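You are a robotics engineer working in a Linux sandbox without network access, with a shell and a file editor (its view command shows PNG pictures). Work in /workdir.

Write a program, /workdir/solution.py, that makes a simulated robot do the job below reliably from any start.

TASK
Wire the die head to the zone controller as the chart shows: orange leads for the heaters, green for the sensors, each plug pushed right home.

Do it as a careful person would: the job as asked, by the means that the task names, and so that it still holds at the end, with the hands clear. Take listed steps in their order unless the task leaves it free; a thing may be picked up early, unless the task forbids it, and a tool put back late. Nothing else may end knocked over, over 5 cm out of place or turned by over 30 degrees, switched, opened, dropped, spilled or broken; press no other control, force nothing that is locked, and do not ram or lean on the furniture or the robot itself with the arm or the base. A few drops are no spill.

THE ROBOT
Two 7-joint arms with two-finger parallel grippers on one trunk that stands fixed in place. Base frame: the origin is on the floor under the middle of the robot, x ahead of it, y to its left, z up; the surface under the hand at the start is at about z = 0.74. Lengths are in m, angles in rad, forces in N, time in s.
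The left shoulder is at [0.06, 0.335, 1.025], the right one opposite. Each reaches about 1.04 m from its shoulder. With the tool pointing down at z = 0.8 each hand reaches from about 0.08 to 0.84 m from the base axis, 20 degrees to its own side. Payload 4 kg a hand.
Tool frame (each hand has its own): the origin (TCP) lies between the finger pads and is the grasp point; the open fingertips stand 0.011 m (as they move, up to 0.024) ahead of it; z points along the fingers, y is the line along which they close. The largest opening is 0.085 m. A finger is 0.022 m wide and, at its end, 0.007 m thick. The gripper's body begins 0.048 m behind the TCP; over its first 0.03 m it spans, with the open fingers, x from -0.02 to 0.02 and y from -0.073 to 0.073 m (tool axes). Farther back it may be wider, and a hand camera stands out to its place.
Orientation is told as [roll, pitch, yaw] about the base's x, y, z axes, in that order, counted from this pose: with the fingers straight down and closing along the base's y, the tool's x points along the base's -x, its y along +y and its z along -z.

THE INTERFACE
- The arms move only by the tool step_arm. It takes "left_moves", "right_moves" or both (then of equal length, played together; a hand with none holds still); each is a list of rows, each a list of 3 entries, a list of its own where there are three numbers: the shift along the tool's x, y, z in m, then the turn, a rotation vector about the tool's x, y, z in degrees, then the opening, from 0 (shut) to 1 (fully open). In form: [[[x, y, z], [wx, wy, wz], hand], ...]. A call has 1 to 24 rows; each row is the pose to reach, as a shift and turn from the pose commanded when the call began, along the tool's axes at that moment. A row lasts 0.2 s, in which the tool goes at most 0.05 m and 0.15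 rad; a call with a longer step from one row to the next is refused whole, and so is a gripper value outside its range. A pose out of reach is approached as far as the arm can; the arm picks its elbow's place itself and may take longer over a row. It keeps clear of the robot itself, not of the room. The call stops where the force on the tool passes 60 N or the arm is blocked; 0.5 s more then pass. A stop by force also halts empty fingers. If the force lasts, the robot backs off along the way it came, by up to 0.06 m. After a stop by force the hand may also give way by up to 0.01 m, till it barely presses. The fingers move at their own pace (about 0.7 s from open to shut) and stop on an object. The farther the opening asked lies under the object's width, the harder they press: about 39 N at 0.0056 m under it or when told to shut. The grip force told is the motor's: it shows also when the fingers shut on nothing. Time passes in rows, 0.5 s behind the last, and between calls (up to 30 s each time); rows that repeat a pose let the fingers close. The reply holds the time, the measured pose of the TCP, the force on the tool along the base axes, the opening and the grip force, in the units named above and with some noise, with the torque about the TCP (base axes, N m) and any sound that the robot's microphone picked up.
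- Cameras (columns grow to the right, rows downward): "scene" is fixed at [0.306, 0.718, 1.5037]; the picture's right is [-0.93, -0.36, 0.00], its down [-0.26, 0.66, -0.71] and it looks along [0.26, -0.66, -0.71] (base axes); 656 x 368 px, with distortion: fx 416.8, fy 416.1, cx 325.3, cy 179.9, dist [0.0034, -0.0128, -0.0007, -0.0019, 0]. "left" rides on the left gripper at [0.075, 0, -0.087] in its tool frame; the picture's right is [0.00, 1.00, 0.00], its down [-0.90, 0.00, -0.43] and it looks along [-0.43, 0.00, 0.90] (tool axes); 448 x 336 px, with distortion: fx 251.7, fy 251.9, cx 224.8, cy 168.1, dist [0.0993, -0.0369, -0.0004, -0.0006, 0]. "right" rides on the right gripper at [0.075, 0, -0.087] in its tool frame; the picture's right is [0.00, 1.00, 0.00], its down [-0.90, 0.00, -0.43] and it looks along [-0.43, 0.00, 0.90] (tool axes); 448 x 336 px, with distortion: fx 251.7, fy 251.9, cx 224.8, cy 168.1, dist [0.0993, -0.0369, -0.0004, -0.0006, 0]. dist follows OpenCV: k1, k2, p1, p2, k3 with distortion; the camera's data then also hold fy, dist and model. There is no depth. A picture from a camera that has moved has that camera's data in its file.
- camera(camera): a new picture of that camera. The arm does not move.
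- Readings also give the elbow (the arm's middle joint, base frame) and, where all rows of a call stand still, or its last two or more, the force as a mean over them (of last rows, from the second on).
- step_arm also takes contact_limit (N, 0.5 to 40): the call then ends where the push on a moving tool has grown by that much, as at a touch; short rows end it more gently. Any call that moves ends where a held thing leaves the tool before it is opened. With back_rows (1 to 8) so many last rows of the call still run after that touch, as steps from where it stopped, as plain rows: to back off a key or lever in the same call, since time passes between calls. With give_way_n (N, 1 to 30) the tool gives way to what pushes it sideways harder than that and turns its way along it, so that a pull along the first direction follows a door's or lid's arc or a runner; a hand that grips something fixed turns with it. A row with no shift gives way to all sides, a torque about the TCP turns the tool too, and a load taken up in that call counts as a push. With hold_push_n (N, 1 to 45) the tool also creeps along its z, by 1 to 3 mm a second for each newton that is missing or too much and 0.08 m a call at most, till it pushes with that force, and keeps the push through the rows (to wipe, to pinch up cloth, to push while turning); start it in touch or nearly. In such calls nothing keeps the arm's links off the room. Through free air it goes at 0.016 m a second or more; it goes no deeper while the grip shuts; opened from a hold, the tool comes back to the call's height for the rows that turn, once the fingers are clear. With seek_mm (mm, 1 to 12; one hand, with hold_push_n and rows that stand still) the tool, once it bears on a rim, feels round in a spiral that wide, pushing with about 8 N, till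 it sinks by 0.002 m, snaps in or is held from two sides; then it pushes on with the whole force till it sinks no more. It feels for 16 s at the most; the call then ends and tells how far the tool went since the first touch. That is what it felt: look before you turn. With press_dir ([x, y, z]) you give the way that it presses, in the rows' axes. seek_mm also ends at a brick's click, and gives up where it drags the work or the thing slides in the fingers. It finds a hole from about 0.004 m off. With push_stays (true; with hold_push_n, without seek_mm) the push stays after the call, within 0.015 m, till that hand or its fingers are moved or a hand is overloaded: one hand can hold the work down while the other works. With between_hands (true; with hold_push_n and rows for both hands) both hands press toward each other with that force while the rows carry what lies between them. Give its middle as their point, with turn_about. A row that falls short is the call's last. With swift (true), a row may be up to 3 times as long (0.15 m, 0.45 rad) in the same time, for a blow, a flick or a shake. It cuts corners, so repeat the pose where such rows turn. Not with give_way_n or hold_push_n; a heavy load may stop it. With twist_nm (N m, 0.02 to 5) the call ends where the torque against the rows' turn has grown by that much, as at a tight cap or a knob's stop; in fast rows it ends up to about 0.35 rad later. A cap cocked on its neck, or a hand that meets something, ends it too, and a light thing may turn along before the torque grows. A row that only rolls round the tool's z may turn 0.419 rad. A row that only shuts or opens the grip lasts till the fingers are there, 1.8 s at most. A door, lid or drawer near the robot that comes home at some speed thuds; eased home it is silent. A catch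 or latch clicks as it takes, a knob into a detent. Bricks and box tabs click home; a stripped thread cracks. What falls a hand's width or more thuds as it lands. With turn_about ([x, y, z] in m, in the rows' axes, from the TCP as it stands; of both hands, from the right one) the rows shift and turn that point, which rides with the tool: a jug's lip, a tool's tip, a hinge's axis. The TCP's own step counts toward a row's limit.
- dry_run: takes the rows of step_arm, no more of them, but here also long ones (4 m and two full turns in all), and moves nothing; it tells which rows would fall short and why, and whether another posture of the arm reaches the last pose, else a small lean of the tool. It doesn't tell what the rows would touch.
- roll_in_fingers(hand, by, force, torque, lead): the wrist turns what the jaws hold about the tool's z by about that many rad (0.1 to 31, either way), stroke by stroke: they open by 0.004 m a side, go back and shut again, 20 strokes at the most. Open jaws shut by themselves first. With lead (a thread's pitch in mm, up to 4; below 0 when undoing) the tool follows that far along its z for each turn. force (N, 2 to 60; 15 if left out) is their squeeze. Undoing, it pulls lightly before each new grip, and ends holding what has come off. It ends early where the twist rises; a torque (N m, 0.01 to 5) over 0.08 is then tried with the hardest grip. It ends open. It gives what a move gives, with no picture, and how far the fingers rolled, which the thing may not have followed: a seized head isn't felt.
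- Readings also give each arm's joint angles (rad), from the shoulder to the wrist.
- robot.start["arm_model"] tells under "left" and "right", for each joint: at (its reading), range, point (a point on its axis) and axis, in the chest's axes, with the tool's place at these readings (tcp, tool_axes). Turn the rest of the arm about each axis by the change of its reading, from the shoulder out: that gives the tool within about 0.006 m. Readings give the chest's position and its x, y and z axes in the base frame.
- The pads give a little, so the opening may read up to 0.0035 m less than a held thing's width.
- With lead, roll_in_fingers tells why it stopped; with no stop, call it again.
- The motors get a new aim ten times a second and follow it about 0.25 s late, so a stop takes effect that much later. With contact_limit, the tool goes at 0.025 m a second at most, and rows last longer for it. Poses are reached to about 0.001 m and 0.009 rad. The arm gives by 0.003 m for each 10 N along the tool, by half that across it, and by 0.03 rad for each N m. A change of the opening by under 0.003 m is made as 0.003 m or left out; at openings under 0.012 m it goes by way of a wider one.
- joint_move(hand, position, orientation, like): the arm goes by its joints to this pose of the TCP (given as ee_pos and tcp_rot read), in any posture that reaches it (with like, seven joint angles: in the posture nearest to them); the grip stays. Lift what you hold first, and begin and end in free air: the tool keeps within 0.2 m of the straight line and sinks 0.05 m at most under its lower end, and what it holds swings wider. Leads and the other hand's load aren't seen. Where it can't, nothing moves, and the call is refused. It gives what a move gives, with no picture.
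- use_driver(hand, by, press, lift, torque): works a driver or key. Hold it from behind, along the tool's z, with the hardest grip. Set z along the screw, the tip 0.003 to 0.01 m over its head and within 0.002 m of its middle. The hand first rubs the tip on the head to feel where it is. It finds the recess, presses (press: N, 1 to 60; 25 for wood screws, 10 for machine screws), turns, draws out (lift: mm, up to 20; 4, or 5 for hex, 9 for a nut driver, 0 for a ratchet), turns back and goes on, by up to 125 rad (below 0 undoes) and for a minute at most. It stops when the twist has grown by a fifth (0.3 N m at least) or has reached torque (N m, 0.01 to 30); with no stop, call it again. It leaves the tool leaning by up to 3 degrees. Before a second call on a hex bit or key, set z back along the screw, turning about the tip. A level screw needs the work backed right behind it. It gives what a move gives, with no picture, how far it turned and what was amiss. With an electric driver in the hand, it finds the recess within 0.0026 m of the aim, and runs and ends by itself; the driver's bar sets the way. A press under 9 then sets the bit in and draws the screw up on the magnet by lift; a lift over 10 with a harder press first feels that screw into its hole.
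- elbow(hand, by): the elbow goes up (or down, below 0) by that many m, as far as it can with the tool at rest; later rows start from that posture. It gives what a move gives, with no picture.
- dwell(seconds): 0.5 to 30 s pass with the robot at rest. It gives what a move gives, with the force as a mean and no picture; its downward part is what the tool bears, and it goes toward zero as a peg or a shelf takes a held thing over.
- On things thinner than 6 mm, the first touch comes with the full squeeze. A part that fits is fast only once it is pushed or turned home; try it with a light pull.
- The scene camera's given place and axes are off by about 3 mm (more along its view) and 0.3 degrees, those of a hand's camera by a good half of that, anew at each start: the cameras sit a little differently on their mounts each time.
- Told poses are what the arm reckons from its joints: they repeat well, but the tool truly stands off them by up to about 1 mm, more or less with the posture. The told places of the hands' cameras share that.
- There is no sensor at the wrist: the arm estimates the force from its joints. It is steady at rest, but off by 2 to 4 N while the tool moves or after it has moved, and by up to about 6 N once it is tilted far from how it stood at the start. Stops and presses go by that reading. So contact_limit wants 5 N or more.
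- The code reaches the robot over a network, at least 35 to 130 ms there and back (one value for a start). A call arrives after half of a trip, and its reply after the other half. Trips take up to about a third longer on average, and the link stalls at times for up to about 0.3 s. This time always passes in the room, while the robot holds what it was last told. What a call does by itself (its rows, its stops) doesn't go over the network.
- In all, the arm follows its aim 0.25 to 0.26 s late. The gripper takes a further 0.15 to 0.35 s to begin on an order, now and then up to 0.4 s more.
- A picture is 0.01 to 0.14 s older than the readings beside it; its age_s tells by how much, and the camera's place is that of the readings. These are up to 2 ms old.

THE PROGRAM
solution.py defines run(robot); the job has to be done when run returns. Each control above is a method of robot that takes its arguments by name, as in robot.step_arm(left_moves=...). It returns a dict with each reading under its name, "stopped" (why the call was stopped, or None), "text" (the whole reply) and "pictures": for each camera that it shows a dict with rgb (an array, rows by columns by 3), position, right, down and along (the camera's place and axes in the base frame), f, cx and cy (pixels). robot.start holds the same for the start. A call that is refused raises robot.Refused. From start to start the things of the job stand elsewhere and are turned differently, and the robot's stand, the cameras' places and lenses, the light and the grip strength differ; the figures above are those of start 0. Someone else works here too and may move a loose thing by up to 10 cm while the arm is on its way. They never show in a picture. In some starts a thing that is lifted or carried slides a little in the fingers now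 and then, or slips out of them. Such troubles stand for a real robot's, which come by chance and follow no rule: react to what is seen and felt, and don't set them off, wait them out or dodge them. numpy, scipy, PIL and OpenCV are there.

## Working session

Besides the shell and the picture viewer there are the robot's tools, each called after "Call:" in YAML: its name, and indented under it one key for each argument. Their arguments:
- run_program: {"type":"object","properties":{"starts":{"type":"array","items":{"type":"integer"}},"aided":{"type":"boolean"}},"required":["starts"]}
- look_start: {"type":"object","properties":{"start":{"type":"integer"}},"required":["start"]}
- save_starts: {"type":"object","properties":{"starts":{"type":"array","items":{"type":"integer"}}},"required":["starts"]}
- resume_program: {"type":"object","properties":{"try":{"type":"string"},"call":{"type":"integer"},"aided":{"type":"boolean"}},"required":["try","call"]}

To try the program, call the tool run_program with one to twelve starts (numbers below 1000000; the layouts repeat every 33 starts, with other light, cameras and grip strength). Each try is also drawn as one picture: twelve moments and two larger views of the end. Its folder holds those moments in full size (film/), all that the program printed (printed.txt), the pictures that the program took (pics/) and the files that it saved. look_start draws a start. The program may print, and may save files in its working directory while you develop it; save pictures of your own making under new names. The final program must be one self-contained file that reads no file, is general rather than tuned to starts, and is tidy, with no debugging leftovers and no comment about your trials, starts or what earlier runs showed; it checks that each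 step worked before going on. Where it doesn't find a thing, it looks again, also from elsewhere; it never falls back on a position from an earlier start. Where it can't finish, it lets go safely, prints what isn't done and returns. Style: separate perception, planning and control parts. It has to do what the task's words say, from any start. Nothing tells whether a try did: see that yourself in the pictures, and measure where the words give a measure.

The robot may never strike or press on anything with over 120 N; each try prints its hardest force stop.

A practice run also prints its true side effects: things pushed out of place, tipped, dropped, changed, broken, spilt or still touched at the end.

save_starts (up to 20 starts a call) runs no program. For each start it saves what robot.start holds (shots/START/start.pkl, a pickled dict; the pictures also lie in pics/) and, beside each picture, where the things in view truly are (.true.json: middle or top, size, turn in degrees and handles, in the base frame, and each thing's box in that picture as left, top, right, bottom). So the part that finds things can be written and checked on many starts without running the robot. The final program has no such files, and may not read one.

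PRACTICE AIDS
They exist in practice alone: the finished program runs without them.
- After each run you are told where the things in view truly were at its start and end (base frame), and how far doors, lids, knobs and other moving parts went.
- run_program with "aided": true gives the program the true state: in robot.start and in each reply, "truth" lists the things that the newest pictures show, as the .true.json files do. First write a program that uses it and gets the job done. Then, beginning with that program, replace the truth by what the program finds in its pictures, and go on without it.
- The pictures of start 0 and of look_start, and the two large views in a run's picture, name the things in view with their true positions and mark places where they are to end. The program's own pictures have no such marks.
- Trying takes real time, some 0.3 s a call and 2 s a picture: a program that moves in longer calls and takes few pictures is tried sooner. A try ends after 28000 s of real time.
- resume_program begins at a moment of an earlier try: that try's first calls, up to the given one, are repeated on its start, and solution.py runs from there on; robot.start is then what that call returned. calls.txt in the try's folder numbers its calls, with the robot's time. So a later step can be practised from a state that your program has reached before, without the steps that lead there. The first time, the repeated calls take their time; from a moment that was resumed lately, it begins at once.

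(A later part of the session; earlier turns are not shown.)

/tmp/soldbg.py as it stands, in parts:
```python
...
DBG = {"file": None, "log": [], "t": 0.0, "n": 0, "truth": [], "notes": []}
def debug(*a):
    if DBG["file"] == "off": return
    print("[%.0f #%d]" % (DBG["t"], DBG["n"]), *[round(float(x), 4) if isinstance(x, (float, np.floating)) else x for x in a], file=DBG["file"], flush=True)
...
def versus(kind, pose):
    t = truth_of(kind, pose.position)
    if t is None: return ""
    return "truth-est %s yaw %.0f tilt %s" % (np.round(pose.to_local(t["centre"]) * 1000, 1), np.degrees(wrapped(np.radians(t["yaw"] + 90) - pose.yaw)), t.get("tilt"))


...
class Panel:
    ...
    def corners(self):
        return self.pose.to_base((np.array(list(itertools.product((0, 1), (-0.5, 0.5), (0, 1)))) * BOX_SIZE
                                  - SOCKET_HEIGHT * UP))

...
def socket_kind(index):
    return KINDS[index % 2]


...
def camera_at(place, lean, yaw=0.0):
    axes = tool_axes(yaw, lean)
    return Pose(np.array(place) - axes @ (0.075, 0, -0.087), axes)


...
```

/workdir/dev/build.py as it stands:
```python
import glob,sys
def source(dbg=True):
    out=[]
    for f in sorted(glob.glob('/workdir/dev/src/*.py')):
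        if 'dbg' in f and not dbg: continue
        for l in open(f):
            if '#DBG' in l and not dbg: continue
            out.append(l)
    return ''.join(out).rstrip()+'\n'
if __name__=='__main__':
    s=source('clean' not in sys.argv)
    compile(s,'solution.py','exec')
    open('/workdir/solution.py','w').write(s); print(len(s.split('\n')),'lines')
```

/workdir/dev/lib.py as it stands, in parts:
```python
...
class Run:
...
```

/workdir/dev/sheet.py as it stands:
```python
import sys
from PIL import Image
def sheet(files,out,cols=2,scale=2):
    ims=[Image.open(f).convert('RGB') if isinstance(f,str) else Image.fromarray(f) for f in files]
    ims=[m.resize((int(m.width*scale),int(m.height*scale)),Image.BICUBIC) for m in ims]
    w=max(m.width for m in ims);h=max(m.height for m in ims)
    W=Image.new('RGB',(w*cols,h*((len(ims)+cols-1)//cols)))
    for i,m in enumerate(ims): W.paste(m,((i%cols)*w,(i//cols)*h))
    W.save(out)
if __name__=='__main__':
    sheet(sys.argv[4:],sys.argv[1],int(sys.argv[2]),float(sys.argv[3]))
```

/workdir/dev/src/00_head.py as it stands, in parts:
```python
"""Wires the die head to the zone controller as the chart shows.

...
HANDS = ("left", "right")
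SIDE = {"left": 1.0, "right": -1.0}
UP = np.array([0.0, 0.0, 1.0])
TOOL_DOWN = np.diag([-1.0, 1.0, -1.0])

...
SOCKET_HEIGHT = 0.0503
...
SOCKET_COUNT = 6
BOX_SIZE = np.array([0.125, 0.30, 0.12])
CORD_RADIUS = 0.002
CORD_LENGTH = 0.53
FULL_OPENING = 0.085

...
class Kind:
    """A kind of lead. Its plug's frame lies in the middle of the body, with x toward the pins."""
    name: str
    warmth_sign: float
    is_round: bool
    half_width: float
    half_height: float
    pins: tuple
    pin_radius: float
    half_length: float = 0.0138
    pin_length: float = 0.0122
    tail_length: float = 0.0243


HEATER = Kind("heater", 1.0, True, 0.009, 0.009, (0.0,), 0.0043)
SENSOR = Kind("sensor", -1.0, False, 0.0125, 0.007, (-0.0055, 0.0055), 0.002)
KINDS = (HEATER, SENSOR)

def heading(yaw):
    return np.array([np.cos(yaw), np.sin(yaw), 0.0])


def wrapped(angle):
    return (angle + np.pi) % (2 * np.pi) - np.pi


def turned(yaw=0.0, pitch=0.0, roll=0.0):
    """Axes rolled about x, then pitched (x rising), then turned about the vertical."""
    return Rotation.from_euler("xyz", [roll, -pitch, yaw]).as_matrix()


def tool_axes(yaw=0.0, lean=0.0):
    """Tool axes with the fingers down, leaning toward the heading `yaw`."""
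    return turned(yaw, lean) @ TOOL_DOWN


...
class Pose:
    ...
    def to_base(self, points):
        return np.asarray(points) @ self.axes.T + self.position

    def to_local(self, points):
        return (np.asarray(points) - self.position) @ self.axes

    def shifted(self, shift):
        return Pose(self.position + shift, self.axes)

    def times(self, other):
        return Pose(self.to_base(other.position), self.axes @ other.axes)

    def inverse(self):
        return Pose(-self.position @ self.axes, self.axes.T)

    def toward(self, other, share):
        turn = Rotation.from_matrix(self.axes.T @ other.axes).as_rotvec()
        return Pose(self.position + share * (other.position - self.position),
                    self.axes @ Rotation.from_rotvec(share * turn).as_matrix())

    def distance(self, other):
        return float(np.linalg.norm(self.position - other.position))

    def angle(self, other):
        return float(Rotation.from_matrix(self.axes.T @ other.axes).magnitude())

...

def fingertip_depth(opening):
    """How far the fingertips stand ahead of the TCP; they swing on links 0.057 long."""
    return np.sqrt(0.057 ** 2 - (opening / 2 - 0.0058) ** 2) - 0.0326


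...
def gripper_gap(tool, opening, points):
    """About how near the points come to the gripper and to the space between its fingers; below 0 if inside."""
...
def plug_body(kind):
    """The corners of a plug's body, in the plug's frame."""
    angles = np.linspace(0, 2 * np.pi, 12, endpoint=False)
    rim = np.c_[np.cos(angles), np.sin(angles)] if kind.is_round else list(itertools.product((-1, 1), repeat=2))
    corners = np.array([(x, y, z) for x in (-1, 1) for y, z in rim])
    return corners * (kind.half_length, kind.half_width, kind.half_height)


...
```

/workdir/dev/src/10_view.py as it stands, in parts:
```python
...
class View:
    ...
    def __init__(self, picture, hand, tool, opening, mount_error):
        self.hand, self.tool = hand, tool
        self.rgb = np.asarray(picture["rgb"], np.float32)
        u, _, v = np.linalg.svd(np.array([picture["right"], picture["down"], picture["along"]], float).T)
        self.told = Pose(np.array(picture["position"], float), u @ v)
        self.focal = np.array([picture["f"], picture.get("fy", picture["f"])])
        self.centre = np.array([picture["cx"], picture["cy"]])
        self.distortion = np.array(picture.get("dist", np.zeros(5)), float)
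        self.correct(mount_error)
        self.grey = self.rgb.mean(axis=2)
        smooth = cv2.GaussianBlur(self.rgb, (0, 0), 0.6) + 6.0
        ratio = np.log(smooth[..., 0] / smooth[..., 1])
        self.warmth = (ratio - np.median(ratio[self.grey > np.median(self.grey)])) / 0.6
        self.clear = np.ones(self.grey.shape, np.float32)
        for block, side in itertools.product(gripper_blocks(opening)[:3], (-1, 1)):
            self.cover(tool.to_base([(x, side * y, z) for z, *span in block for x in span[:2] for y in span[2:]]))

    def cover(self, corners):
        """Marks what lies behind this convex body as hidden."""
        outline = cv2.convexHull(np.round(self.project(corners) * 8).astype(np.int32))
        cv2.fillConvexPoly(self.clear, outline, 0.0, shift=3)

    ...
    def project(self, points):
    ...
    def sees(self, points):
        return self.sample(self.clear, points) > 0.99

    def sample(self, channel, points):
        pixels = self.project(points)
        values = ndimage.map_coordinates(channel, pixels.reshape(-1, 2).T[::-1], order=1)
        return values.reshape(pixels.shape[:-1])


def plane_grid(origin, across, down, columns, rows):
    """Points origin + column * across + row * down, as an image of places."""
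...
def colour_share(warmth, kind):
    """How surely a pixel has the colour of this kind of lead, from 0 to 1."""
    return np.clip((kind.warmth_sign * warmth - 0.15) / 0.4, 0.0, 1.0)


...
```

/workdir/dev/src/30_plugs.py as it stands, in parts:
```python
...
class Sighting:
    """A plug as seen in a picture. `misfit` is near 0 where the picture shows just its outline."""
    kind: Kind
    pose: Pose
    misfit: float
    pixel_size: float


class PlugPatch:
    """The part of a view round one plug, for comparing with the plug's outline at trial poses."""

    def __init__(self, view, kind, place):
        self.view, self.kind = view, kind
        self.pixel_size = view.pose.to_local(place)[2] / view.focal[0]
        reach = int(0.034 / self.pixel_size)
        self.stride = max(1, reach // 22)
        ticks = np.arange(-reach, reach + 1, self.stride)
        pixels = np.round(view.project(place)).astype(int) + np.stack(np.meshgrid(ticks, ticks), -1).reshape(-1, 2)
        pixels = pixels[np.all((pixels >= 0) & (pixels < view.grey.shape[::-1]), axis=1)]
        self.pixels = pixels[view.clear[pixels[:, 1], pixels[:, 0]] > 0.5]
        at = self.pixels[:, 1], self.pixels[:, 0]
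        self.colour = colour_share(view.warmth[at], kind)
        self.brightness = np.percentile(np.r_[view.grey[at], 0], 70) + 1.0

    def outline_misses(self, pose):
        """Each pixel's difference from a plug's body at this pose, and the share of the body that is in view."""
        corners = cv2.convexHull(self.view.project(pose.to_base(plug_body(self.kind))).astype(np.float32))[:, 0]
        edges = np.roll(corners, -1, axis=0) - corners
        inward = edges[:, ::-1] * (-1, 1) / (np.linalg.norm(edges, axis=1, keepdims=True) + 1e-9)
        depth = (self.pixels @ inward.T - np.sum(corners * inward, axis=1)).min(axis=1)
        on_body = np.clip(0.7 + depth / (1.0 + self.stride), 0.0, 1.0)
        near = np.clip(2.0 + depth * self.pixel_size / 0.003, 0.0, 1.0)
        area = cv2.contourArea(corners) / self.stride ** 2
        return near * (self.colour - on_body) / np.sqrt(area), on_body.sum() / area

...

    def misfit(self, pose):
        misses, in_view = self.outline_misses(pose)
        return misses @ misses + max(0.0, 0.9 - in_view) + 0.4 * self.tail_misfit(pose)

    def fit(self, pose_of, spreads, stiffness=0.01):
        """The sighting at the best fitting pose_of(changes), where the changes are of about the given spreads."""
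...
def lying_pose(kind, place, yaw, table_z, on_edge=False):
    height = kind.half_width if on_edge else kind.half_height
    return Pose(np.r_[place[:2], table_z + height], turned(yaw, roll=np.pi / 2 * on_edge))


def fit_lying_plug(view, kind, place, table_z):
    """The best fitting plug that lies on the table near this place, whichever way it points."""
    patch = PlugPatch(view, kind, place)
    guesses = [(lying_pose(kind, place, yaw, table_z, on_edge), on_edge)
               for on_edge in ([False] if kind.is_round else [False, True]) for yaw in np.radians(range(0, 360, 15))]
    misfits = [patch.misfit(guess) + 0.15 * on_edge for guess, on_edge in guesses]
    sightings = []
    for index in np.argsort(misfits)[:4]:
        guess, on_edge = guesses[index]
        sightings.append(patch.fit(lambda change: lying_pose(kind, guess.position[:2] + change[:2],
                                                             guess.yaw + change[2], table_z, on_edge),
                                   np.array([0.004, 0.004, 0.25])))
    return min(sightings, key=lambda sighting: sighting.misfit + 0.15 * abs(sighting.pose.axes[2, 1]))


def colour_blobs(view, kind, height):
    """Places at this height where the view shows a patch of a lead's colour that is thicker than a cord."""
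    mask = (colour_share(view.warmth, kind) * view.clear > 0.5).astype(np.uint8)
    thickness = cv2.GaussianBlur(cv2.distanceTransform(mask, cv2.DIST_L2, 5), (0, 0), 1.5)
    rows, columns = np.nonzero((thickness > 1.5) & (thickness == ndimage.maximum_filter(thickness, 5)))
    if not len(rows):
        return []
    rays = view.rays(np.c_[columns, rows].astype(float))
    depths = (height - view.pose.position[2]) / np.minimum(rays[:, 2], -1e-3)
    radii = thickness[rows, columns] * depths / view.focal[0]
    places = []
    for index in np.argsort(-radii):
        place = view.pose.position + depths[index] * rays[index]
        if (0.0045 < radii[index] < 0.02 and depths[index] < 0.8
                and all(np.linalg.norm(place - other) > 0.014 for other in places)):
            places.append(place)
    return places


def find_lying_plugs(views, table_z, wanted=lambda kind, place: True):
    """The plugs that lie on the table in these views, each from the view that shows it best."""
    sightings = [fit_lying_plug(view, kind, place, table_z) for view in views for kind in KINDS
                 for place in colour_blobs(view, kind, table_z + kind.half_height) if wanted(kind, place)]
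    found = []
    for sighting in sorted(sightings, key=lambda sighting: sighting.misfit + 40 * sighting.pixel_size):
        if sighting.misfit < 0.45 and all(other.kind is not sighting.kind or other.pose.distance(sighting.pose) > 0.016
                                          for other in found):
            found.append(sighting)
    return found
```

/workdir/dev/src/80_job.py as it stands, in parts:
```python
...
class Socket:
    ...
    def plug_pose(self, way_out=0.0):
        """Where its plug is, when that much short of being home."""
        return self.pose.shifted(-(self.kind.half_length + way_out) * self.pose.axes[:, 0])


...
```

View /workdir/v/a.png

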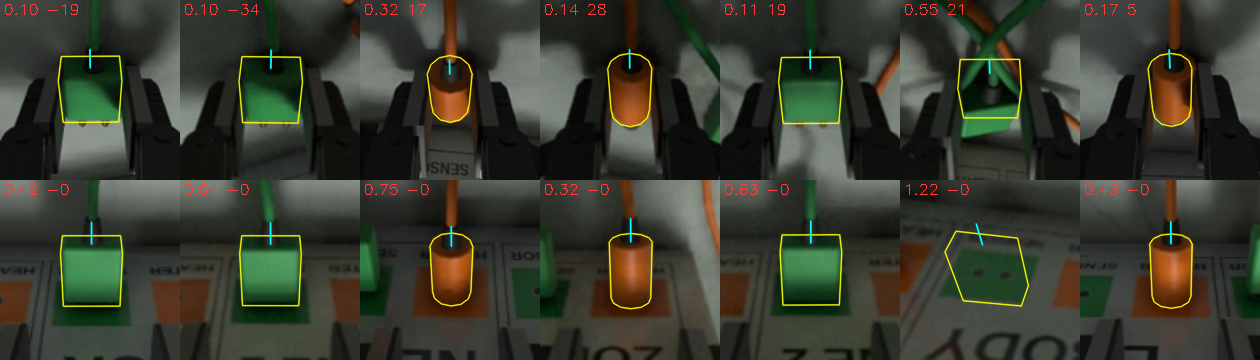

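```bash
cd /workdir && cat > /tmp/k.py <<'E'
import sys; sys.path.insert(0,'/workdir/dev')
from lib import *
r=Run('007_start10'); k=0
for n,name,kw,e in r.log:
    if 'seek_mm' in kw and k<3:
        k+=1; print({a:b for a,b in e.items() if not a.startswith(('left_','right_','chest','text'))}); print([l for l in e['text'].split('\n') if not l.startswith(('left_','right_','chest'))])
for s in [0,1,10,13]:
    r=Run('007_start%d'%s)
    print(s,{(str(e.get('heard')),str(e.get('stopped'))) for n,name,kw,e in r.log})
E
python3 /tmp/k.py; grep -h "seek\|==" runs/007_start10/dbg.txt | cut -c1-150 | head -24
```

```text
{'stopped': 'stopped in row 3 (right hand): it sank and bears again, or is held from two sides; the commanded pose is now the measured one', 't': 80.3, "right joints allow a turn about the tool's z of": [2.618, -4.014], 'the right tool went since the first touch': [0.0091, -0.0001, 0.0007], 'heard': 'snap', 'stopped in row 3 (right hand)': 'it sank and bears again, or is held from two sides; the commanded pose is now the measured one'}
['t: 80.3', "right joints allow a turn about the tool's z of: [2.618, -4.014]", 'the right tool went since the first touch: [0.0091, -0.0001, 0.0007]', 'heard: snap', 'stopped in row 3 (right hand): it sank and bears again, or is held from two sides; the commanded pose is now the measured one']
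{'stopped': 'stopped in row 3 (left hand): it sank and bears again, or is held from two sides; the commanded pose is now the measured one', 't': 104.9, "left joints allow a turn about the tool's z of": [4.014, -2.793], 'the left tool went since the first touch': [0.009, -0.0002, 0.0011], 'heard': 'snap', 'stopped in row 3 (left hand)': 'it sank and bears again, or is held from two sides; the commanded pose is now the measured one'}
['t: 104.9', "left joints allow a turn about the tool's z of: [4.014, -2.793]", 'the left tool went since the first touch: [0.009, -0.0002, 0.0011]', 'heard: snap', 'stopped in row 3 (left hand): it sank and bears again, or is held from two sides; the commanded pose is now the measured one']
{'stopped': 'stopped in row 3 (right hand): it sank and bears again, or is held from two sides; the commanded pose is now the measured one', 't': 128.0, "right joints allow a turn about the tool's z of": [2.618, -4.014], 'the right tool went since the first touch': [0.0062, -0.0003, 0.0016], 'stopped in row 3 (right hand)': 'it sank and bears again, or is held from two sides; the commanded pose is now the measured one'}
['t: 128.0', "right joints allow a turn about the tool's z of: [2.618, -4.014]", 'the right tool went since the first touch: [0.0062, -0.0003, 0.0016]', 'stopped in row 3 (right hand): it sank and bears again, or is held from two sides; the commanded pose is now the measured one']
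0 {('None', 'stopped in row 3 (right hand): it sank and bears again, or is held from two sides; the commanded pose is now the measured one'), ('snap', 'stopped in row 3 (right hand): it sank and bears again, or is held from two sides; the commanded pose is now the measured one'), ('None', 'None'), ('snap', 'stopped in row 3 (left hand): it sank and bears again, or is held from two sides; the commanded pose is now the measured one')}
1 {('snap', 'stopped in row 3 (right hand): it sank and bears again, or is held from two sides; the commanded pose is now the measured one'), ('None', 'None')}
10 {('None', 'stopped in row 3 (right hand): it sank and bears again, or is held from two sides; the commanded pose is now the measured one'), ('snap', 'stopped in row 3 (left hand): it sank and bears again, or is held from two sides; the commanded pose is now the measured one'), ('None', 'stopped in row 3 (left hand): it sank and bears again, or is held from two sides; the commanded pose is now the measured one'), ('snap', 'stopped in row 3 (right hand): it sank and bears again, or is held from two sides; the commanded pose is now the measured one'), ('None', 'None')}
13 {('None', 'stopped in row 3 (right hand): it sank and bears again, or is held from two sides; the commanded pose is now the measured one'), ('snap', 'stopped in row 3 (left hand): it sank and bears again, or is held from two sides; the commanded pose is now the measured one'), ('None', 'stopped in row 3 (left hand): it sank and bears again, or is held from two sides; the commanded pose is now the measured one'), ('thud', 'None'), ('snap', 'stopped in row 3 (right hand): it sank and bears again, or is held from two sides; the commanded pose is now the measured one'), ('None', 'None')}
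[62 #28] == plug 3 heater [ 0.6031 -0.0361  0.7488] -0.4603 -> D2 [ 0.7127 -0.1871  0.7903] right 15.0 stretch 0.5754 gap 0.0127
[80 #40] seek 3.7s [2.6362 0.7088 0.0623] [-1.2  0.4  1.3] snap [0.0091, -0.0001, 0.0007]
[86 #47] == plug 2 heater [0.6047 0.0516 0.7488] 0.9408 -> C0 [0.7134 0.2246 0.7903] left 15.0 stretch 0.5675 gap 0.03
[105 #59] seek 4.0s [ 2.5058 -0.0423 -0.0596] [-1.1  0.2  0.6] snap [0.009, -0.0002, 0.0011]
[110 #66] == plug 9 sensor [ 0.5966 -0.1597  0.7468] -30.3566 -> D1 [ 0.7129 -0.1411  0.7903] right 15.0 stretch 0.5889 gap 0.03
[128 #78] seek 3.5s [-2.0928  0.7254  0.3712] [-0.8  0.9 -1. ] None [0.0062, -0.0003, 0.0016]
[137 #88] == plug 8 sensor [ 0.6401 -0.0821  0.7468] -45.6698 -> C3 [0.7135 0.0866 0.7903] left 28.0 stretch 0.5573 gap 0.0281
[157 #100] seek 3.6s [-1.0539 -0.4318  0.405 ] [-0.5  0.  -1.8] None [0.0069, -0.0004, 0.0017]
[168 #113] == plug 6 sensor [0.6561 0.2028 0.7523] 3.5432 -> C1 [0.7134 0.1786 0.7903] left 28.0 stretch 0.552 gap 0.0232
[185 #125] seek 3.6s [ 0.8303 -0.2113  0.5051] [-2.1  0.9 -0.7] snap [0.0106, -0.0004, 0.0008]
[191 #132] == plug 7 sensor [0.6716 0.113  0.7468] -176.3404 -> D3 [ 0.7125 -0.2331  0.7903] left 15.0 stretch 0.7943 gap -0.0119
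[192 #135] == plug 5 heater [ 0.6685 -0.3492  0.7488] 12.7079 -> D4 [ 0.7123 -0.2791  0.7903] right 15.0 stretch 0.5584 gap 0.0133
[209 #147] seek 3.8s [2.5611 0.755  0.6162] [-0.8  0.   3.1] snap [0.009, 0.0, 0.001]
[215 #154] == plug 4 heater [ 0.649  -0.2636  0.7488] 5.1696 -> C4 [0.7135 0.0406 0.7903] right 28.0 stretch 0.6123 gap 0.0279
[234 #166] seek 4.3s [-2.6483  0.8839 -0.9851] [-0.3  2.1  0.7] snap [0.0127, 0.0003, 0.0007]
[240 #173] == plug 11 sensor [ 0.5273 -0.4352  0.7468] 1.2628 -> D5 [ 0.7121 -0.3251  0.7903] right 15.0 stretch 0.5553 gap 0.03
[256 #184] seek 3.3s [0.961  0.5549 0.4942] [-1.8  1.2  0.9] snap [0.0098, -0.0002, 0.0011]
[262 #191] == plug 10 sensor [ 0.5294 -0.1615  0.7468] 32.3571 -> C5 [ 0.7135 -0.0054  0.7903] right 28.0 stretch 0.5846 gap 0.03
[293 #202] seek 17.6s [-3.5807  1.3136  0.1354] [-8.8 -1.6  7.2] None [0.0048, 0.0005, 0.0015]
[300 #209] == plug 0 heater [0.6029 0.3603 0.7488] 32.1924 -> C2 [0.7134 0.1326 0.7903] left 15.0 stretch 0.5924 gap 0.0267
[318 #221] seek 3.7s [ 1.771  -0.1088  0.5478] [-1.7  0.2 -1.7] snap [0.0091, -0.0005, 0.0013]
[326 #231] == plug 1 heater [0.6364 0.2775 0.7488] 51.0893 -> D0 [ 0.7131 -0.0951  0.7903] left 28.0 stretch 0.6464 gap 0.0147
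[345 #242] seek 3.8s [ 3.1691 -0.6514 -0.2022] [ 0.6  0.8 -0.9] snap [0.0099, -0.0002, 0.0001]
```

```bash
cd /workdir && python3 - <<'E'
p='dev/src/00_head.py'; s=open(p).read()
s=s.replace('''SIDE = {"left": 1.0, "right": -1.0}
''','''SIDE = {"left": 1.0, "right": -1.0}
SHOULDER = {hand: np.array([0.06, SIDE[hand] * 0.335, 1.025]) for hand in HANDS}
''')
s=s.replace('''CORD_RADIUS = 0.002
CORD_LENGTH = 0.53
''','''CORD_WIDTH = 0.004
CORD_LENGTH = 0.53
''')
s=s.replace('''    def times(self, other):''','''    def backed(self, distance):
        """A tool's pose, drawn back along its fingers."""
        return self.shifted(-distance * self.axes[:, 2])

    def times(self, other):''')
s=s.replace('''def fingertip_depth(opening):''','''def camera_at(place, lean):
    """The tool pose that puts the hand's camera at this place."""
    axes = tool_axes(lean=lean)
    return Pose(np.array(place) - axes @ (0.075, 0.0, -0.087), axes)


def fingertip_depth(opening):''')
s=s.replace('''    tail_length: float = 0.0243
''','''    tail_length: float = 0.0243

    @property
    def other(self):
        return SENSOR if self is HEATER else HEATER
''')
open(p,'w').write(s)

p='dev/src/10_view.py'; s=open(p).read()
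s=s.replace('''        self.clear = np.ones(''','''        self.tinged = {kind: cv2.dilate(colour_share(self.warmth, kind), np.ones((3, 3))) for kind in KINDS}
        self.clear = np.ones(''')
s=s.replace('''    def sample(self, channel, points):
        pixels = self.project(points)
        values = ndimage.map_coordinates(channel, pixels.reshape(-1, 2).T[::-1], order=1)
        return values.reshape(pixels.shape[:-1])
''','''    def sample(self, channel, points):
        return sample_at(channel, self.project(points))


def sample_at(channel, pixels):
    return ndimage.map_coordinates(channel, pixels.reshape(-1, 2).T[::-1], order=1).reshape(pixels.shape[:-1])
''')
open(p,'w').write(s)

p='dev/src/30_plugs.py'; s=open(p).read()
s=s.replace('''        self.brightness = np.percentile''','''        self.uncovered = np.maximum(1.0 - 0.8 * view.tinged[kind.other][at], self.colour)
        self.brightness = np.percentile''')
s=s.replace('''return near * (self.colour - on_body)''','''return near * self.uncovered * (self.colour - on_body)''')
s=s.replace('''    def misfit(self, pose):
        misses, in_view''','''    def outline_misfit(self, pose):
        return float(np.sum(self.outline_misses(pose)[0] ** 2))

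    def misfit(self, pose):
        misses, in_view''')
i=s.index('def fit_lying_plug'); j=s.index('def colour_blobs'); k=s.index('def find_lying_plugs')
s=s[:i]+'''def refit_lying_plug(patch, guess):
    """The best fitting plug that lies on the table much as guessed."""
    return patch.fit(lambda change: Pose(guess.position + np.r_[change[:2], 0.0], turned(change[2]) @ guess.axes),
                     np.array([0.004, 0.004, 0.25]))


def fit_lying_plug(view, kind, place, table_z):
    """The best fitting plug that lies on the table near this place, whichever way it points."""
    patch = PlugPatch(view, kind, place)
    guesses = [lying_pose(kind, place, yaw, table_z, on_edge)
               for on_edge in ([False] if kind.is_round else [False, True]) for yaw in np.radians(range(0, 360, 15))]
    guesses.sort(key=lambda guess: patch.misfit(guess) + 0.15 * is_on_edge(guess))
    return min((refit_lying_plug(patch, guess) for guess in guesses[:4]),
               key=lambda sighting: sighting.misfit + 0.15 * is_on_edge(sighting.pose))


'''+s[j:k]+'''def find_lying_plugs(views, table_z, expected, is_wanted):
    """The plugs that lie on the table in these views, each from the view that shows it best.

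    The expected plugs get the benefit of the doubt where a cord hides them in part.
    """
    rated = []
    for plug, view in itertools.product(expected, views):
        if view.sees(plug.pose.position):
            guess = lying_pose(plug.kind, plug.pose.position, plug.pose.yaw, table_z, is_on_edge(plug.pose))
            sighting = refit_lying_plug(PlugPatch(view, plug.kind, guess.position), guess)
            rated.append((sighting.misfit - 0.08, sighting))
    blobs = [(view, kind, place) for view in views for kind in KINDS
             for place in colour_blobs(view, kind, table_z + kind.half_height) if is_wanted(kind, place)]
    for view, kind, place in sorted(blobs, key=lambda blob: np.linalg.norm(blob[2] - blob[0].pose.position)):
        if not any(seen.misfit < 0.12 and seen.is_at(kind, place) for _, seen in rated):
            sighting = fit_lying_plug(view, kind, place, table_z)
            rated.append((sighting.misfit + 0.15 * is_on_edge(sighting.pose), sighting))
    found = []
    for rating, sighting in sorted(rated, key=lambda entry: entry[0] + 40 * entry[1].pixel_size):
        if rating < 0.45 and not any(other.is_at(sighting.kind, sighting.pose.position) for other in found):
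            found.append(sighting)
    return found


def fit_held_plug(view, kind, held):
    """A plug's pose in the tool's frame, near the expected one; None if it is gone or sits crooked."""
    expected = view.tool.times(held)
    patch = PlugPatch(view, kind, expected.position)
    pose = patch.fit(lambda change: expected.times(Pose(np.array([change[0], 0.0, 0.0]), turned(change[1]))),
                     np.array([0.005, 0.05]), stiffness=0.02).pose
    debug("held", (expected.to_local(pose.position)[0] * 1000).round(1), np.degrees(pose.angle(expected)).round(1), patch.outline_misfit(pose), versus(kind, expected))  #DBG
    if patch.outline_misfit(pose) > 0.3 or pose.angle(expected) > 0.09:
        return None
    return view.tool.inverse().times(Pose(pose.position, expected.axes))


'''
s=s.replace('''    pixel_size: float

''','''    pixel_size: float

    def is_at(self, kind, place):
        return kind is self.kind and np.linalg.norm(place - self.pose.position) < 0.016

''',1)
s=s.replace('''def refit_lying_plug''','''def is_on_edge(pose):
    return abs(pose.axes[2, 1]) > 0.7


def refit_lying_plug''',1)
open(p,'w').write(s)
E
cat > dev/src/40_cords.py <<'E'
# ----------------------------------------------------------------------------------------------------------------------
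# Perception: cords
# ----------------------------------------------------------------------------------------------------------------------

def find_cords(views, origin):
    """For each kind, the points above the table that have its colour in all views. `origin` lies on the table."""
    ticks = np.arange(-0.36, 0.1, 0.003), np.arange(-0.6, 0.6, 0.003), np.arange(0.002, 0.085, 0.003)
    cells = np.indices([len(tick) for tick in ticks]).reshape(3, -1).T
    points = origin.to_base(np.stack([tick[index] for tick, index in zip(ticks, cells.T)], axis=1))
    for view in views:
        empty = view.sample((view.clear > 0.5) * (1.0 - np.maximum(*view.tinged.values())), points) > 0.85
        cells, points = cells[~empty], points[~empty]
    pixels = [view.project(points) for view in views]
    seen = np.array([sample_at(view.clear, at) > 0.99 for view, at in zip(views, pixels)])
    cords = {}
    for kind in KINDS:
        colour = seen * np.array([sample_at(cv2.GaussianBlur(colour_share(view.warmth, kind), (0, 0), 1.0), at)
                                  for view, at in zip(views, pixels)])
        enough = (colour > 0.2).sum(axis=0) >= np.clip(seen.sum(axis=0), 2, 3)
        strength = np.zeros([len(tick) for tick in ticks], np.float32)
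        strength[tuple(cells.T)] = enough * colour.sum(axis=0) / np.maximum(seen.sum(axis=0), 1)
        strongest = ndimage.maximum_filter(strength, (3, 3, 7))
        cords[kind] = points[enough & (strength[tuple(cells.T)] > 0.85 * strongest[tuple(cells.T)])]
    return cords


def trace_cord(points, kind, pose, step=0.008):
    """The line of points that a cord follows from the boot of the plug at this pose, as far as it is seen."""
    line, direction, gaps = [pose.to_base([-kind.tail_length, 0.0, 0.0])], -pose.axes[:, 0], 0
    while gaps < 4 and len(line) * step < CORD_LENGTH:
        ahead = line[-1] + step * direction
        distances = np.linalg.norm((points - ahead) * (1.0, 1.0, 0.6), axis=1)
        near = distances < 0.006 + 0.002 * gaps
        gaps = 0 if near.any() else gaps + 1
        if near.any():
            offset = np.average(points[near] - ahead, axis=0, weights=np.exp(-(distances[near] / 0.005) ** 2))
            offset -= (offset @ direction) * direction
            ahead, direction = ahead + offset, direction + 0.5 * offset / step
            direction /= np.linalg.norm(direction)
        line.append(ahead)
    return np.array(line[:len(line) - gaps])


def pairing_doubt(first, second):
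    """Near 0 where two plugs lie side by side and their cords run into each other; up to 3 where nothing fits."""
    along, across, _ = np.abs(first.pose.to_local(second.pose.position))
    apart = along / 0.05 + across / 0.3 + first.pose.angle(second.pose) / 0.5
    loose_ends = [np.linalg.norm(other.cord - plug.cord[-1], axis=1).min()
                  for plug, other in ((first, second), (second, first))]
    return min(apart, 1.5) + min(sum(loose_ends) / 0.15, 1.5)


E
cat > dev/src/50_bench.py <<'E'
# ----------------------------------------------------------------------------------------------------------------------
# Perception: what is known of the bench
# ----------------------------------------------------------------------------------------------------------------------

@dataclass(eq=False)
class Socket:
    """`partner` is the socket that the chart joins it to."""
    kind: Kind
    pose: Pose
    name: str
    partner: "Socket" = None
    plug: "Plug" = None
    has_snapped: bool = False
    extra_pushes: int = 0

    def plug_pose(self, way_out=0.0):
        """Where its plug is, when that much short of being home."""
        return self.pose.shifted((0.0015 - self.kind.half_length - way_out) * self.pose.axes[:, 0])

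    def way_out(self, pose):
        return -self.plug_pose().to_local(pose.position)[0]


@dataclass(eq=False)
class Plug:
    """`partner` is the plug at the other end of its lead, and `cord` the line that its cord is seen to follow."""
    kind: Kind
    pose: Pose
    partner: "Plug" = None
    socket: Socket = None
    cord: np.ndarray = None
    is_seen: bool = True
    failed_grips: list = field(default_factory=list)
    times_shifted: int = 0

    def surface(self):
        kind = self.kind
        body = np.array(list(itertools.product(np.linspace(-1, 1, 5), (-1, 0, 1), (-1, 1))))
        ends = [[-kind.tail_length, 0.0, 0.003], [kind.half_length + kind.pin_length, 0.0, 0.0]]
        return self.pose.to_base(np.r_[body * (kind.half_length, kind.half_width, kind.half_height), ends])


class Bench:
    """The sockets, the plugs and the cords. `middle` lies between the panels, level with the sockets."""

    def __init__(self, panels, chart):
        self.panels = panels
        self.middle = panels[0].pose.toward(panels[1].pose, 0.5)
        self.table_z = self.middle.position[2] - SOCKET_HEIGHT
        self.box_points = np.concatenate([panel.surface() for panel in panels])
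        self.sockets = [Socket(socket_kind(index), panel.socket(index),
                               f"{socket_kind(index).name} socket {index // 2 + 1} of the {name}")
                        for panel, name in zip(panels, ("controller", "die head")) for index in range(SOCKET_COUNT)]
        for (zone, part), offset in itertools.product(chart, (0, 1)):
            first, second = self.sockets[2 * zone + offset], self.sockets[SOCKET_COUNT + 2 * part + offset]
            first.partner, second.partner = second, first
        self.plugs = []
        self.cords = dict.fromkeys(KINDS, np.zeros((0, 3)))

    def loose_plugs(self, kind=None):
        return [plug for plug in self.plugs if not plug.socket and kind in (None, plug.kind)]

    def across(self, pose):
        """How far something lies to the left of the middle."""
        return self.middle.to_local(pose.position)[1]

    def hide_fixtures(self, view):
        for panel in self.panels:
            view.cover(panel.corners())
        for plug in self.plugs:
            if plug.socket:
                view.cover(plug.pose.to_base(1.3 * plug_body(plug.kind)))

    def check_sockets(self, views):
        """Takes a plug for loose again where the views show its socket empty."""
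        for socket in self.sockets:
            if socket.plug:
                back = socket.plug_pose().to_base([[-0.01, y, socket.kind.half_height] for y in (-0.005, 0.0, 0.005)])
                shares = [colour_share(view.sample(view.warmth, back), socket.kind).max()
                          for view in views if view.sees(back).all()]
                if shares and np.median(shares) < 0.3:
                    debug("EMPTY", socket.name, shares)  #DBG
                    socket.plug.socket, socket.plug, socket.has_snapped = None, None, False

    def track_plugs(self, views):
        """Matches the plugs that lie in these views to the known ones. Tells whether all of them are found."""
        sightings = find_lying_plugs(views, self.table_z, self.loose_plugs(),
                                     lambda kind, place: -0.45 < self.middle.to_local(place)[0] < 0.2)
        for kind in KINDS:
            loose, seen = self.loose_plugs(kind), [sighting for sighting in sightings if sighting.kind is kind]
            costs = np.full((len(loose), len(seen) + len(loose)), 1.25)
            for (row, plug), (column, sighting) in itertools.product(enumerate(loose), enumerate(seen)):
                costs[row, column] = np.sqrt(plug.pose.distance(sighting.pose)) + 2.5 * sighting.misfit
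            rows, columns = linear_sum_assignment(costs)
            for row, column in zip(rows, columns):
                loose[row].is_seen = column < len(seen)
                if loose[row].is_seen:
                    if loose[row].pose.distance(seen[column].pose) > 0.01 or seen[column].misfit > 0.25: debug("moved", self.plugs.index(loose[row]), self.middle.to_local(loose[row].pose.position)[:2], self.middle.to_local(seen[column].pose.position)[:2], round(np.degrees(seen[column].pose.yaw)), seen[column].misfit, "EDGE" * int(is_on_edge(seen[column].pose)))  #DBG
                    loose[row].pose = seen[column].pose
            new = [sighting for column, sighting in enumerate(seen) if column not in columns and sighting.misfit < 0.3]
            missing = SOCKET_COUNT - sum(plug.kind is kind for plug in self.plugs)
            self.plugs += [Plug(kind, sighting.pose) for sighting in sorted(new, key=lambda new: new.misfit)[:missing]]
        return len(self.plugs) == len(self.sockets) and all(plug.is_seen for plug in self.loose_plugs())

    def track_cords(self, views):
        for view, plug in itertools.product(views, self.loose_plugs()):
            view.cover(plug.pose.to_base(1.25 * plug_body(plug.kind)))
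        self.cords = find_cords(views, self.middle.shifted(-SOCKET_HEIGHT * UP))
        for plug in self.loose_plugs():
            plug.cord = trace_cord(self.cords[plug.kind], plug.kind, plug.pose)

    def pair_plugs(self):
        """Finds out which plugs share a lead."""
        for kind in KINDS:
            all_known = sum(plug.kind is kind for plug in self.plugs) == SOCKET_COUNT
            single = [plug for plug in self.loose_plugs(kind) if not plug.partner]
            doubts = {pair: pairing_doubt(*pair) for pair in itertools.permutations(single, 2)}
            pairings = [list(zip(order[::2], order[1::2])) for order in itertools.permutations(single)]
            for first, second in min(pairings, key=lambda pairs: sum(doubts[pair] for pair in pairs)):
                debug("pair", self.plugs.index(first), self.plugs.index(second), round(self.across(first.pose), 3), round(self.across(second.pose), 3), doubts[first, second], len(first.cord), len(second.cord))  #DBG
                if all_known or doubts[first, second] < 1.2:
                    first.partner, second.partner = second, first


def seated_way_out(view, socket):
    """How far a plug stands out of its socket in a view from above; None where no plug is seen there."""
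    view.cover(socket.pose.to_base([(0.0, y, z) for y in (-0.019, 0.019) for z in (-0.018, 0.018)]))
    patch = PlugPatch(view, socket.kind, socket.plug_pose().position)
    guess = min(np.arange(-0.002, 0.014, 0.002), key=lambda out: patch.outline_misfit(socket.plug_pose(out)))
    pose = patch.fit(lambda change: socket.plug_pose(guess + change[0]), np.array([0.003])).pose
    debug("inspect", socket.name, (socket.way_out(pose) * 1000).round(1), patch.outline_misfit(pose), patch.outline_misses(pose)[1], socket.has_snapped)  #DBG
    is_seen = patch.outline_misfit(pose) < 0.35 and patch.outline_misses(pose)[1] > 0.3
    return socket.way_out(pose) if is_seen else None


E
cat > dev/src/60_plan.py <<'E'
# ----------------------------------------------------------------------------------------------------------------------
# Planning
# ----------------------------------------------------------------------------------------------------------------------

LEANS = np.radians([12.0, 22.0, 33.0])
SPARE_OPENING = 0.014
EASY_SPAN = 0.8 * CORD_LENGTH
SHIFT_COST = 1.5
# Where the fingers may come down, ahead of and beside the place where they are to shut.
ENTRIES = ([(ahead, 0.0) for ahead in (0.0, -0.015, 0.02, -0.03, 0.035, -0.045, -0.06, -0.08, -0.1)]
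           + list(itertools.product((0.0, -0.03, -0.06), (-0.025, 0.025, -0.045, 0.045))))


@dataclass(eq=False)
class Grip:
    """A way to take hold of a plug or its cord.

    The tool comes down at `entry` from its pose, slides in under any cords that hang there, and shuts on `width`.
    """
    tool: Pose
    entry: np.ndarray
    width: float
    risk: float

    @property
    def is_on_cord(self):
        return self.width == CORD_WIDTH

    def way_in(self):
        entry = self.tool.shifted(self.entry)
        return [entry.backed(0.09), entry.backed(0.02), entry, self.tool.shifted(self.entry[2] * UP), self.tool]

    def way_out(self):
        entry = self.tool.shifted(self.entry * (1, 1, 0) + 0.005 * UP)
        return [self.tool.shifted(0.005 * UP), entry, entry.backed(0.04)]


@dataclass(eq=False)
class Move:
    """A plug goes to `goal`: into `socket`, or, if there is none, to a better place on the table."""
    plug: Plug
    hand: str
    grip: Grip
    goal: Pose
    socket: Socket
    cost: float


def pinch_pose(place, yaw, lean, width, floor):
    """The tool pose that has this place between the pads, with the fingertips just clear of the floor."""
    axes = tool_axes(yaw, lean)
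    ahead = fingertip_depth(width) - (place[2] - floor - 0.0012 - 0.011 * np.sin(lean)) / np.cos(lean)
    return Pose(place - ahead * axes[:, 2], axes)


def body_pinch(kind, pose, lean, yaw=0.0):
    """The tool pose that holds a plug just behind its middle, so that the fingers stay clear of the panel."""
    width, height = (kind.half_height, kind.half_width) if is_on_edge(pose) else (kind.half_width, kind.half_height)
    return pinch_pose(pose.to_base([-0.004, 0.0, 0.0]), pose.yaw + yaw, lean, 2 * width, pose.position[2] - height)


def strain(hand, *tools):
    """The cost of reaching these tool poses: small in the middle of the arm's range and very large beyond it."""
    cost = 0.0
    for tool in tools:
        stretch = np.linalg.norm(tool.backed(0.31).position - SHOULDER[hand])
        lean = np.arccos(-tool.axes[2, 2])
        yaw = abs(wrapped(tool.yaw + np.pi))
        cost += (0.3 * stretch + 2 * max(0.0, stretch - 0.66) + 200 * max(0.0, stretch - 0.725)
                 + lean * (0.3 + 20 * max(0.0, 0.49 - stretch)) + 0.1 * yaw + 10 * max(0.0, yaw - 2.2))
    return cost


def carried(tool, pose, goal):
    """Where the tool is once it has carried what it holds from `pose` to `goal`."""
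    return goal.times(pose.inverse()).times(tool)


class Surroundings:
    """What a hand has to mind near one plug: the boxes, the other plugs and the other cords."""

    def __init__(self, bench, plug):
        self.table_z = bench.table_z
        self.solids = np.concatenate([bench.box_points] + [other.surface() for other in bench.plugs if other.socket])
        self.plugs = np.concatenate([np.zeros((0, 3))]
                                    + [other.surface() for other in bench.loose_plugs() if other is not plug])
        alike = bench.cords[plug.kind]
        is_own = cKDTree(plug.cord[:20]).query(alike)[0] < 0.009
        self.cords = np.concatenate([alike[~is_own], bench.cords[plug.kind.other]])

    def risk(self, tool, opening, cords):
        """0 where the hand has room, 1 where it meets a cord, more where it meets a plug or a box."""
        return (np.clip((0.006 - gripper_gap(tool, opening, cords)) / 0.006, 0.0, 1.0)
                + 2 * np.clip((0.003 - gripper_gap(tool, opening, self.plugs)) / 0.004, 0.0, 1.0)
                + 100 * (gripper_gap(tool, opening, self.solids) < 0.004))

    def best_grip(self, tool, width, height):
        """The least risky way in to this tool pose, round a thing of this width and height."""
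        opening, grips = width + SPARE_OPENING, []
        for ahead, beside in ENTRIES:
            risk = 4 * np.hypot(ahead, beside) + 0.1 * (beside != 0)
            if grips and risk > min(grip.risk for grip in grips):
                continue
            entry = turned(tool.yaw + np.pi) @ (ahead, beside, height + 0.003 if beside else 0.005)
            low = self.cords[self.cords[:, 2] < self.table_z + entry[2] + 0.002]
            risk += self.risk(tool.shifted(entry), opening, self.cords) + self.risk(tool, opening, low)
            if risk < 100 and (ahead or beside):
                risk += self.risk(tool.shifted(entry * (0.5, 0.5, 1.0)), opening, low[:0])
            grips.append(Grip(tool, entry, width, risk))
            if gripper_gap(tool, opening, self.solids) < 0.004:
                break
        return min(grips, key=lambda grip: grip.risk)


def body_grips(plug, surroundings, yaw=0.0):
    sizes = 2 * plug.kind.half_width, 2 * plug.kind.half_height
    width, height = sizes[::-1] if is_on_edge(plug.pose) else sizes
    return [surroundings.best_grip(body_pinch(plug.kind, plug.pose, lean, yaw), width, height) for lean in LEANS]


def cord_grips(plug, surroundings):
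    """Grips on the cord behind a plug, each with the pose that the plug would have at the end of a straight cord."""
    grips = []
    for index in range(2, min(len(plug.cord) - 2, 19), 4):
        place, way = plug.cord[index], plug.cord[index - 2] - plug.cord[index + 2]
        yaw = np.arctan2(way[1], way[0])
        length = plug.kind.tail_length + np.linalg.norm(np.diff(plug.cord[:index + 1], axis=0), axis=1).sum()
        floor = max(surroundings.table_z - 0.001, place[2] - 0.012)
        for turn, lean in itertools.product((0.0, np.pi), (0.05, LEANS[1])):
            grip = surroundings.best_grip(pinch_pose(place, yaw + turn, lean, CORD_WIDTH, floor), CORD_WIDTH, 0.004)
            grip.risk += 0.4 + 3 * length
            grips.append((grip, Pose(np.r_[(place + length * heading(yaw))[:2], floor + 0.001], turned(yaw))))
    return grips


def ferry_strain(kind, pose, socket):
    """The least strain with which one hand takes a plug from this pose to the socket."""
    flat = Pose(pose.position, turned(pose.yaw))
    tools = [body_pinch(kind, flat, lean) for lean in LEANS]
    return min(strain(hand, tool, carried(tool, flat, socket.plug_pose())) for hand in HANDS for tool in tools)


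def lead_openings(bench, left, right, socket):
    """The two ways to begin a lead that is to join this socket of the controller to its partner, with their costs.

    The first plug should neither cross its partner, which twists the cord, nor drag it along.
    """
    openings = []
    for plug, other, goal, outward in ((left, right, socket, 1.0), (right, left, socket.partner, -1.0)):
        crossing = np.clip(1.0 - outward * (bench.across(goal.pose) - bench.across(other.pose)) / 0.05, 0.0, 1.0)
        drag = max(0.0, goal.plug_pose().distance(other.pose) - EASY_SPAN)
        openings.append((plug, goal, 1.2 * crossing + 6 * drag))
    return openings


def next_connections(bench):
    """The plugs that may go in next, each with its socket and a cost.

    A begun lead is finished first. The others follow from the middle outward, since finished cords hang there.
    """
    paired = [plug for plug in bench.loose_plugs() if plug.partner]
    connections = [(plug, plug.partner.socket.partner, -1.0) for plug in paired if plug.partner.socket]
    for kind in KINDS:
        leads = [(plug, plug.partner) for plug in paired if plug.kind is kind and not plug.partner.socket
                 and bench.across(plug.pose) > bench.across(plug.partner.pose)]
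        free = [socket for socket in bench.sockets[:SOCKET_COUNT]
                if socket.kind is kind and not socket.plug and not socket.partner.plug]
        costs = np.zeros((len(leads), len(free)))
        for (row, lead), (column, socket) in itertools.product(enumerate(leads), enumerate(free)):
            openings = lead_openings(bench, *lead, socket)
            costs[row, column] = min(cost for _, _, cost in openings) + sum(
                min(ferry_strain(kind, plug.pose, goal), 2.5) + 2 * plug.pose.distance(goal.pose) ** 2
                for plug, goal, _ in openings)
        for row, column in zip(*linear_sum_assignment(costs)):
            off_middle = abs(np.mean([bench.across(plug.pose) for plug in leads[row]]))
            connections += [(plug, goal, cost + 3 * off_middle)
                            for plug, goal, cost in lead_openings(bench, *leads[row], free[column])]
    return connections


def resting_places(bench, plug, socket, surroundings):
    """Poses on the table from which a plug is easily taken on to its socket, with their costs; the best first."""
    places = []
    for x, y in itertools.product(np.arange(-0.22, -0.07, 0.035), np.arange(-0.45, 0.46, 0.03)):
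        pose = lying_pose(plug.kind, bench.middle.to_base([x, y, 0.0]), bench.middle.yaw, bench.table_z)
        cost = 2 * pose.distance(plug.pose) + ferry_strain(plug.kind, pose, socket)
        cost += 6 * max(0.0, pose.distance(plug.partner.pose) - EASY_SPAN)
        cost += 0.6 * ((y - bench.across(plug.partner.pose))
                       * (bench.across(socket.pose) - bench.across(socket.partner.pose)) < 0)
        tool = body_pinch(plug.kind, pose, LEANS[0])
        places.append((pose, cost + surroundings.risk(tool, 2 * plug.kind.half_width + 0.03, surroundings.cords)))
    return sorted(places, key=lambda place: place[1])


def shifting_moves(bench, plug, socket, surroundings):
    """Moves that bring an awkwardly lying plug to a better place, held by its body or by its cord."""
    upright = Pose(plug.pose.position, turned(plug.pose.yaw))
    grips = cord_grips(plug, surroundings)
    if not is_on_edge(plug.pose):
        grips += [(grip, upright) for yaw in (0.0, np.pi) for grip in body_grips(plug, surroundings, yaw)]
    places = [place for place in resting_places(bench, plug, socket, surroundings)
              if place[0].distance(plug.pose) > 0.05][:25]
    moves = []
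    for (grip, pose), hand in itertools.product(grips, HANDS):
        ends = []
        for (place, cost), yaw in itertools.product(places if grip.risk < 100 else [], (0.0, -1.2, 1.2)):
            end = carried(grip.tool, pose, Pose(np.r_[place.position[:2], pose.position[2]], turned(yaw) @ place.axes))
            off_table = bench.middle.to_local(end.position)[0] < -0.32
            ends.append((cost + 0.3 * abs(yaw) + strain(hand, grip.tool, end) + 100 * off_table, end))
        if ends:
            cost, end = min(ends, key=lambda entry: entry[0])
            moves.append(Move(plug, hand, grip, end, None, cost + grip.risk + 0.5 * plug.times_shifted))
    return moves


def plan_moves(bench):
    """The sensible next moves, the most promising first."""
    moves = []
    for plug, socket, order_cost in next_connections(bench):
        surroundings = Surroundings(bench, plug)
        grips = [] if is_on_edge(plug.pose) else body_grips(plug, surroundings)
        options = []
        for grip, hand in itertools.product(grips, HANDS):
            end = carried(grip.tool, plug.pose, socket.plug_pose())
            options.append(Move(plug, hand, grip, end, socket, grip.risk + strain(hand, grip.tool, end)))
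        if plug.failed_grips or min((move.cost for move in options), default=np.inf) > SHIFT_COST:
            options += shifting_moves(bench, plug, socket, surroundings)
        for move in options:
            repeats = sum(np.linalg.norm(failed.entry - move.grip.entry) < 0.01
                          and failed.tool.distance(move.grip.tool) < 0.02 for failed in plug.failed_grips)
            move.cost += order_cost + 0.6 * repeats + 0.2 * len(plug.failed_grips) + 3 * (not plug.is_seen)
        moves += options
    return sorted((move for move in moves if move.cost < 20), key=lambda move: move.cost)


E
```

```text
(no output)
```

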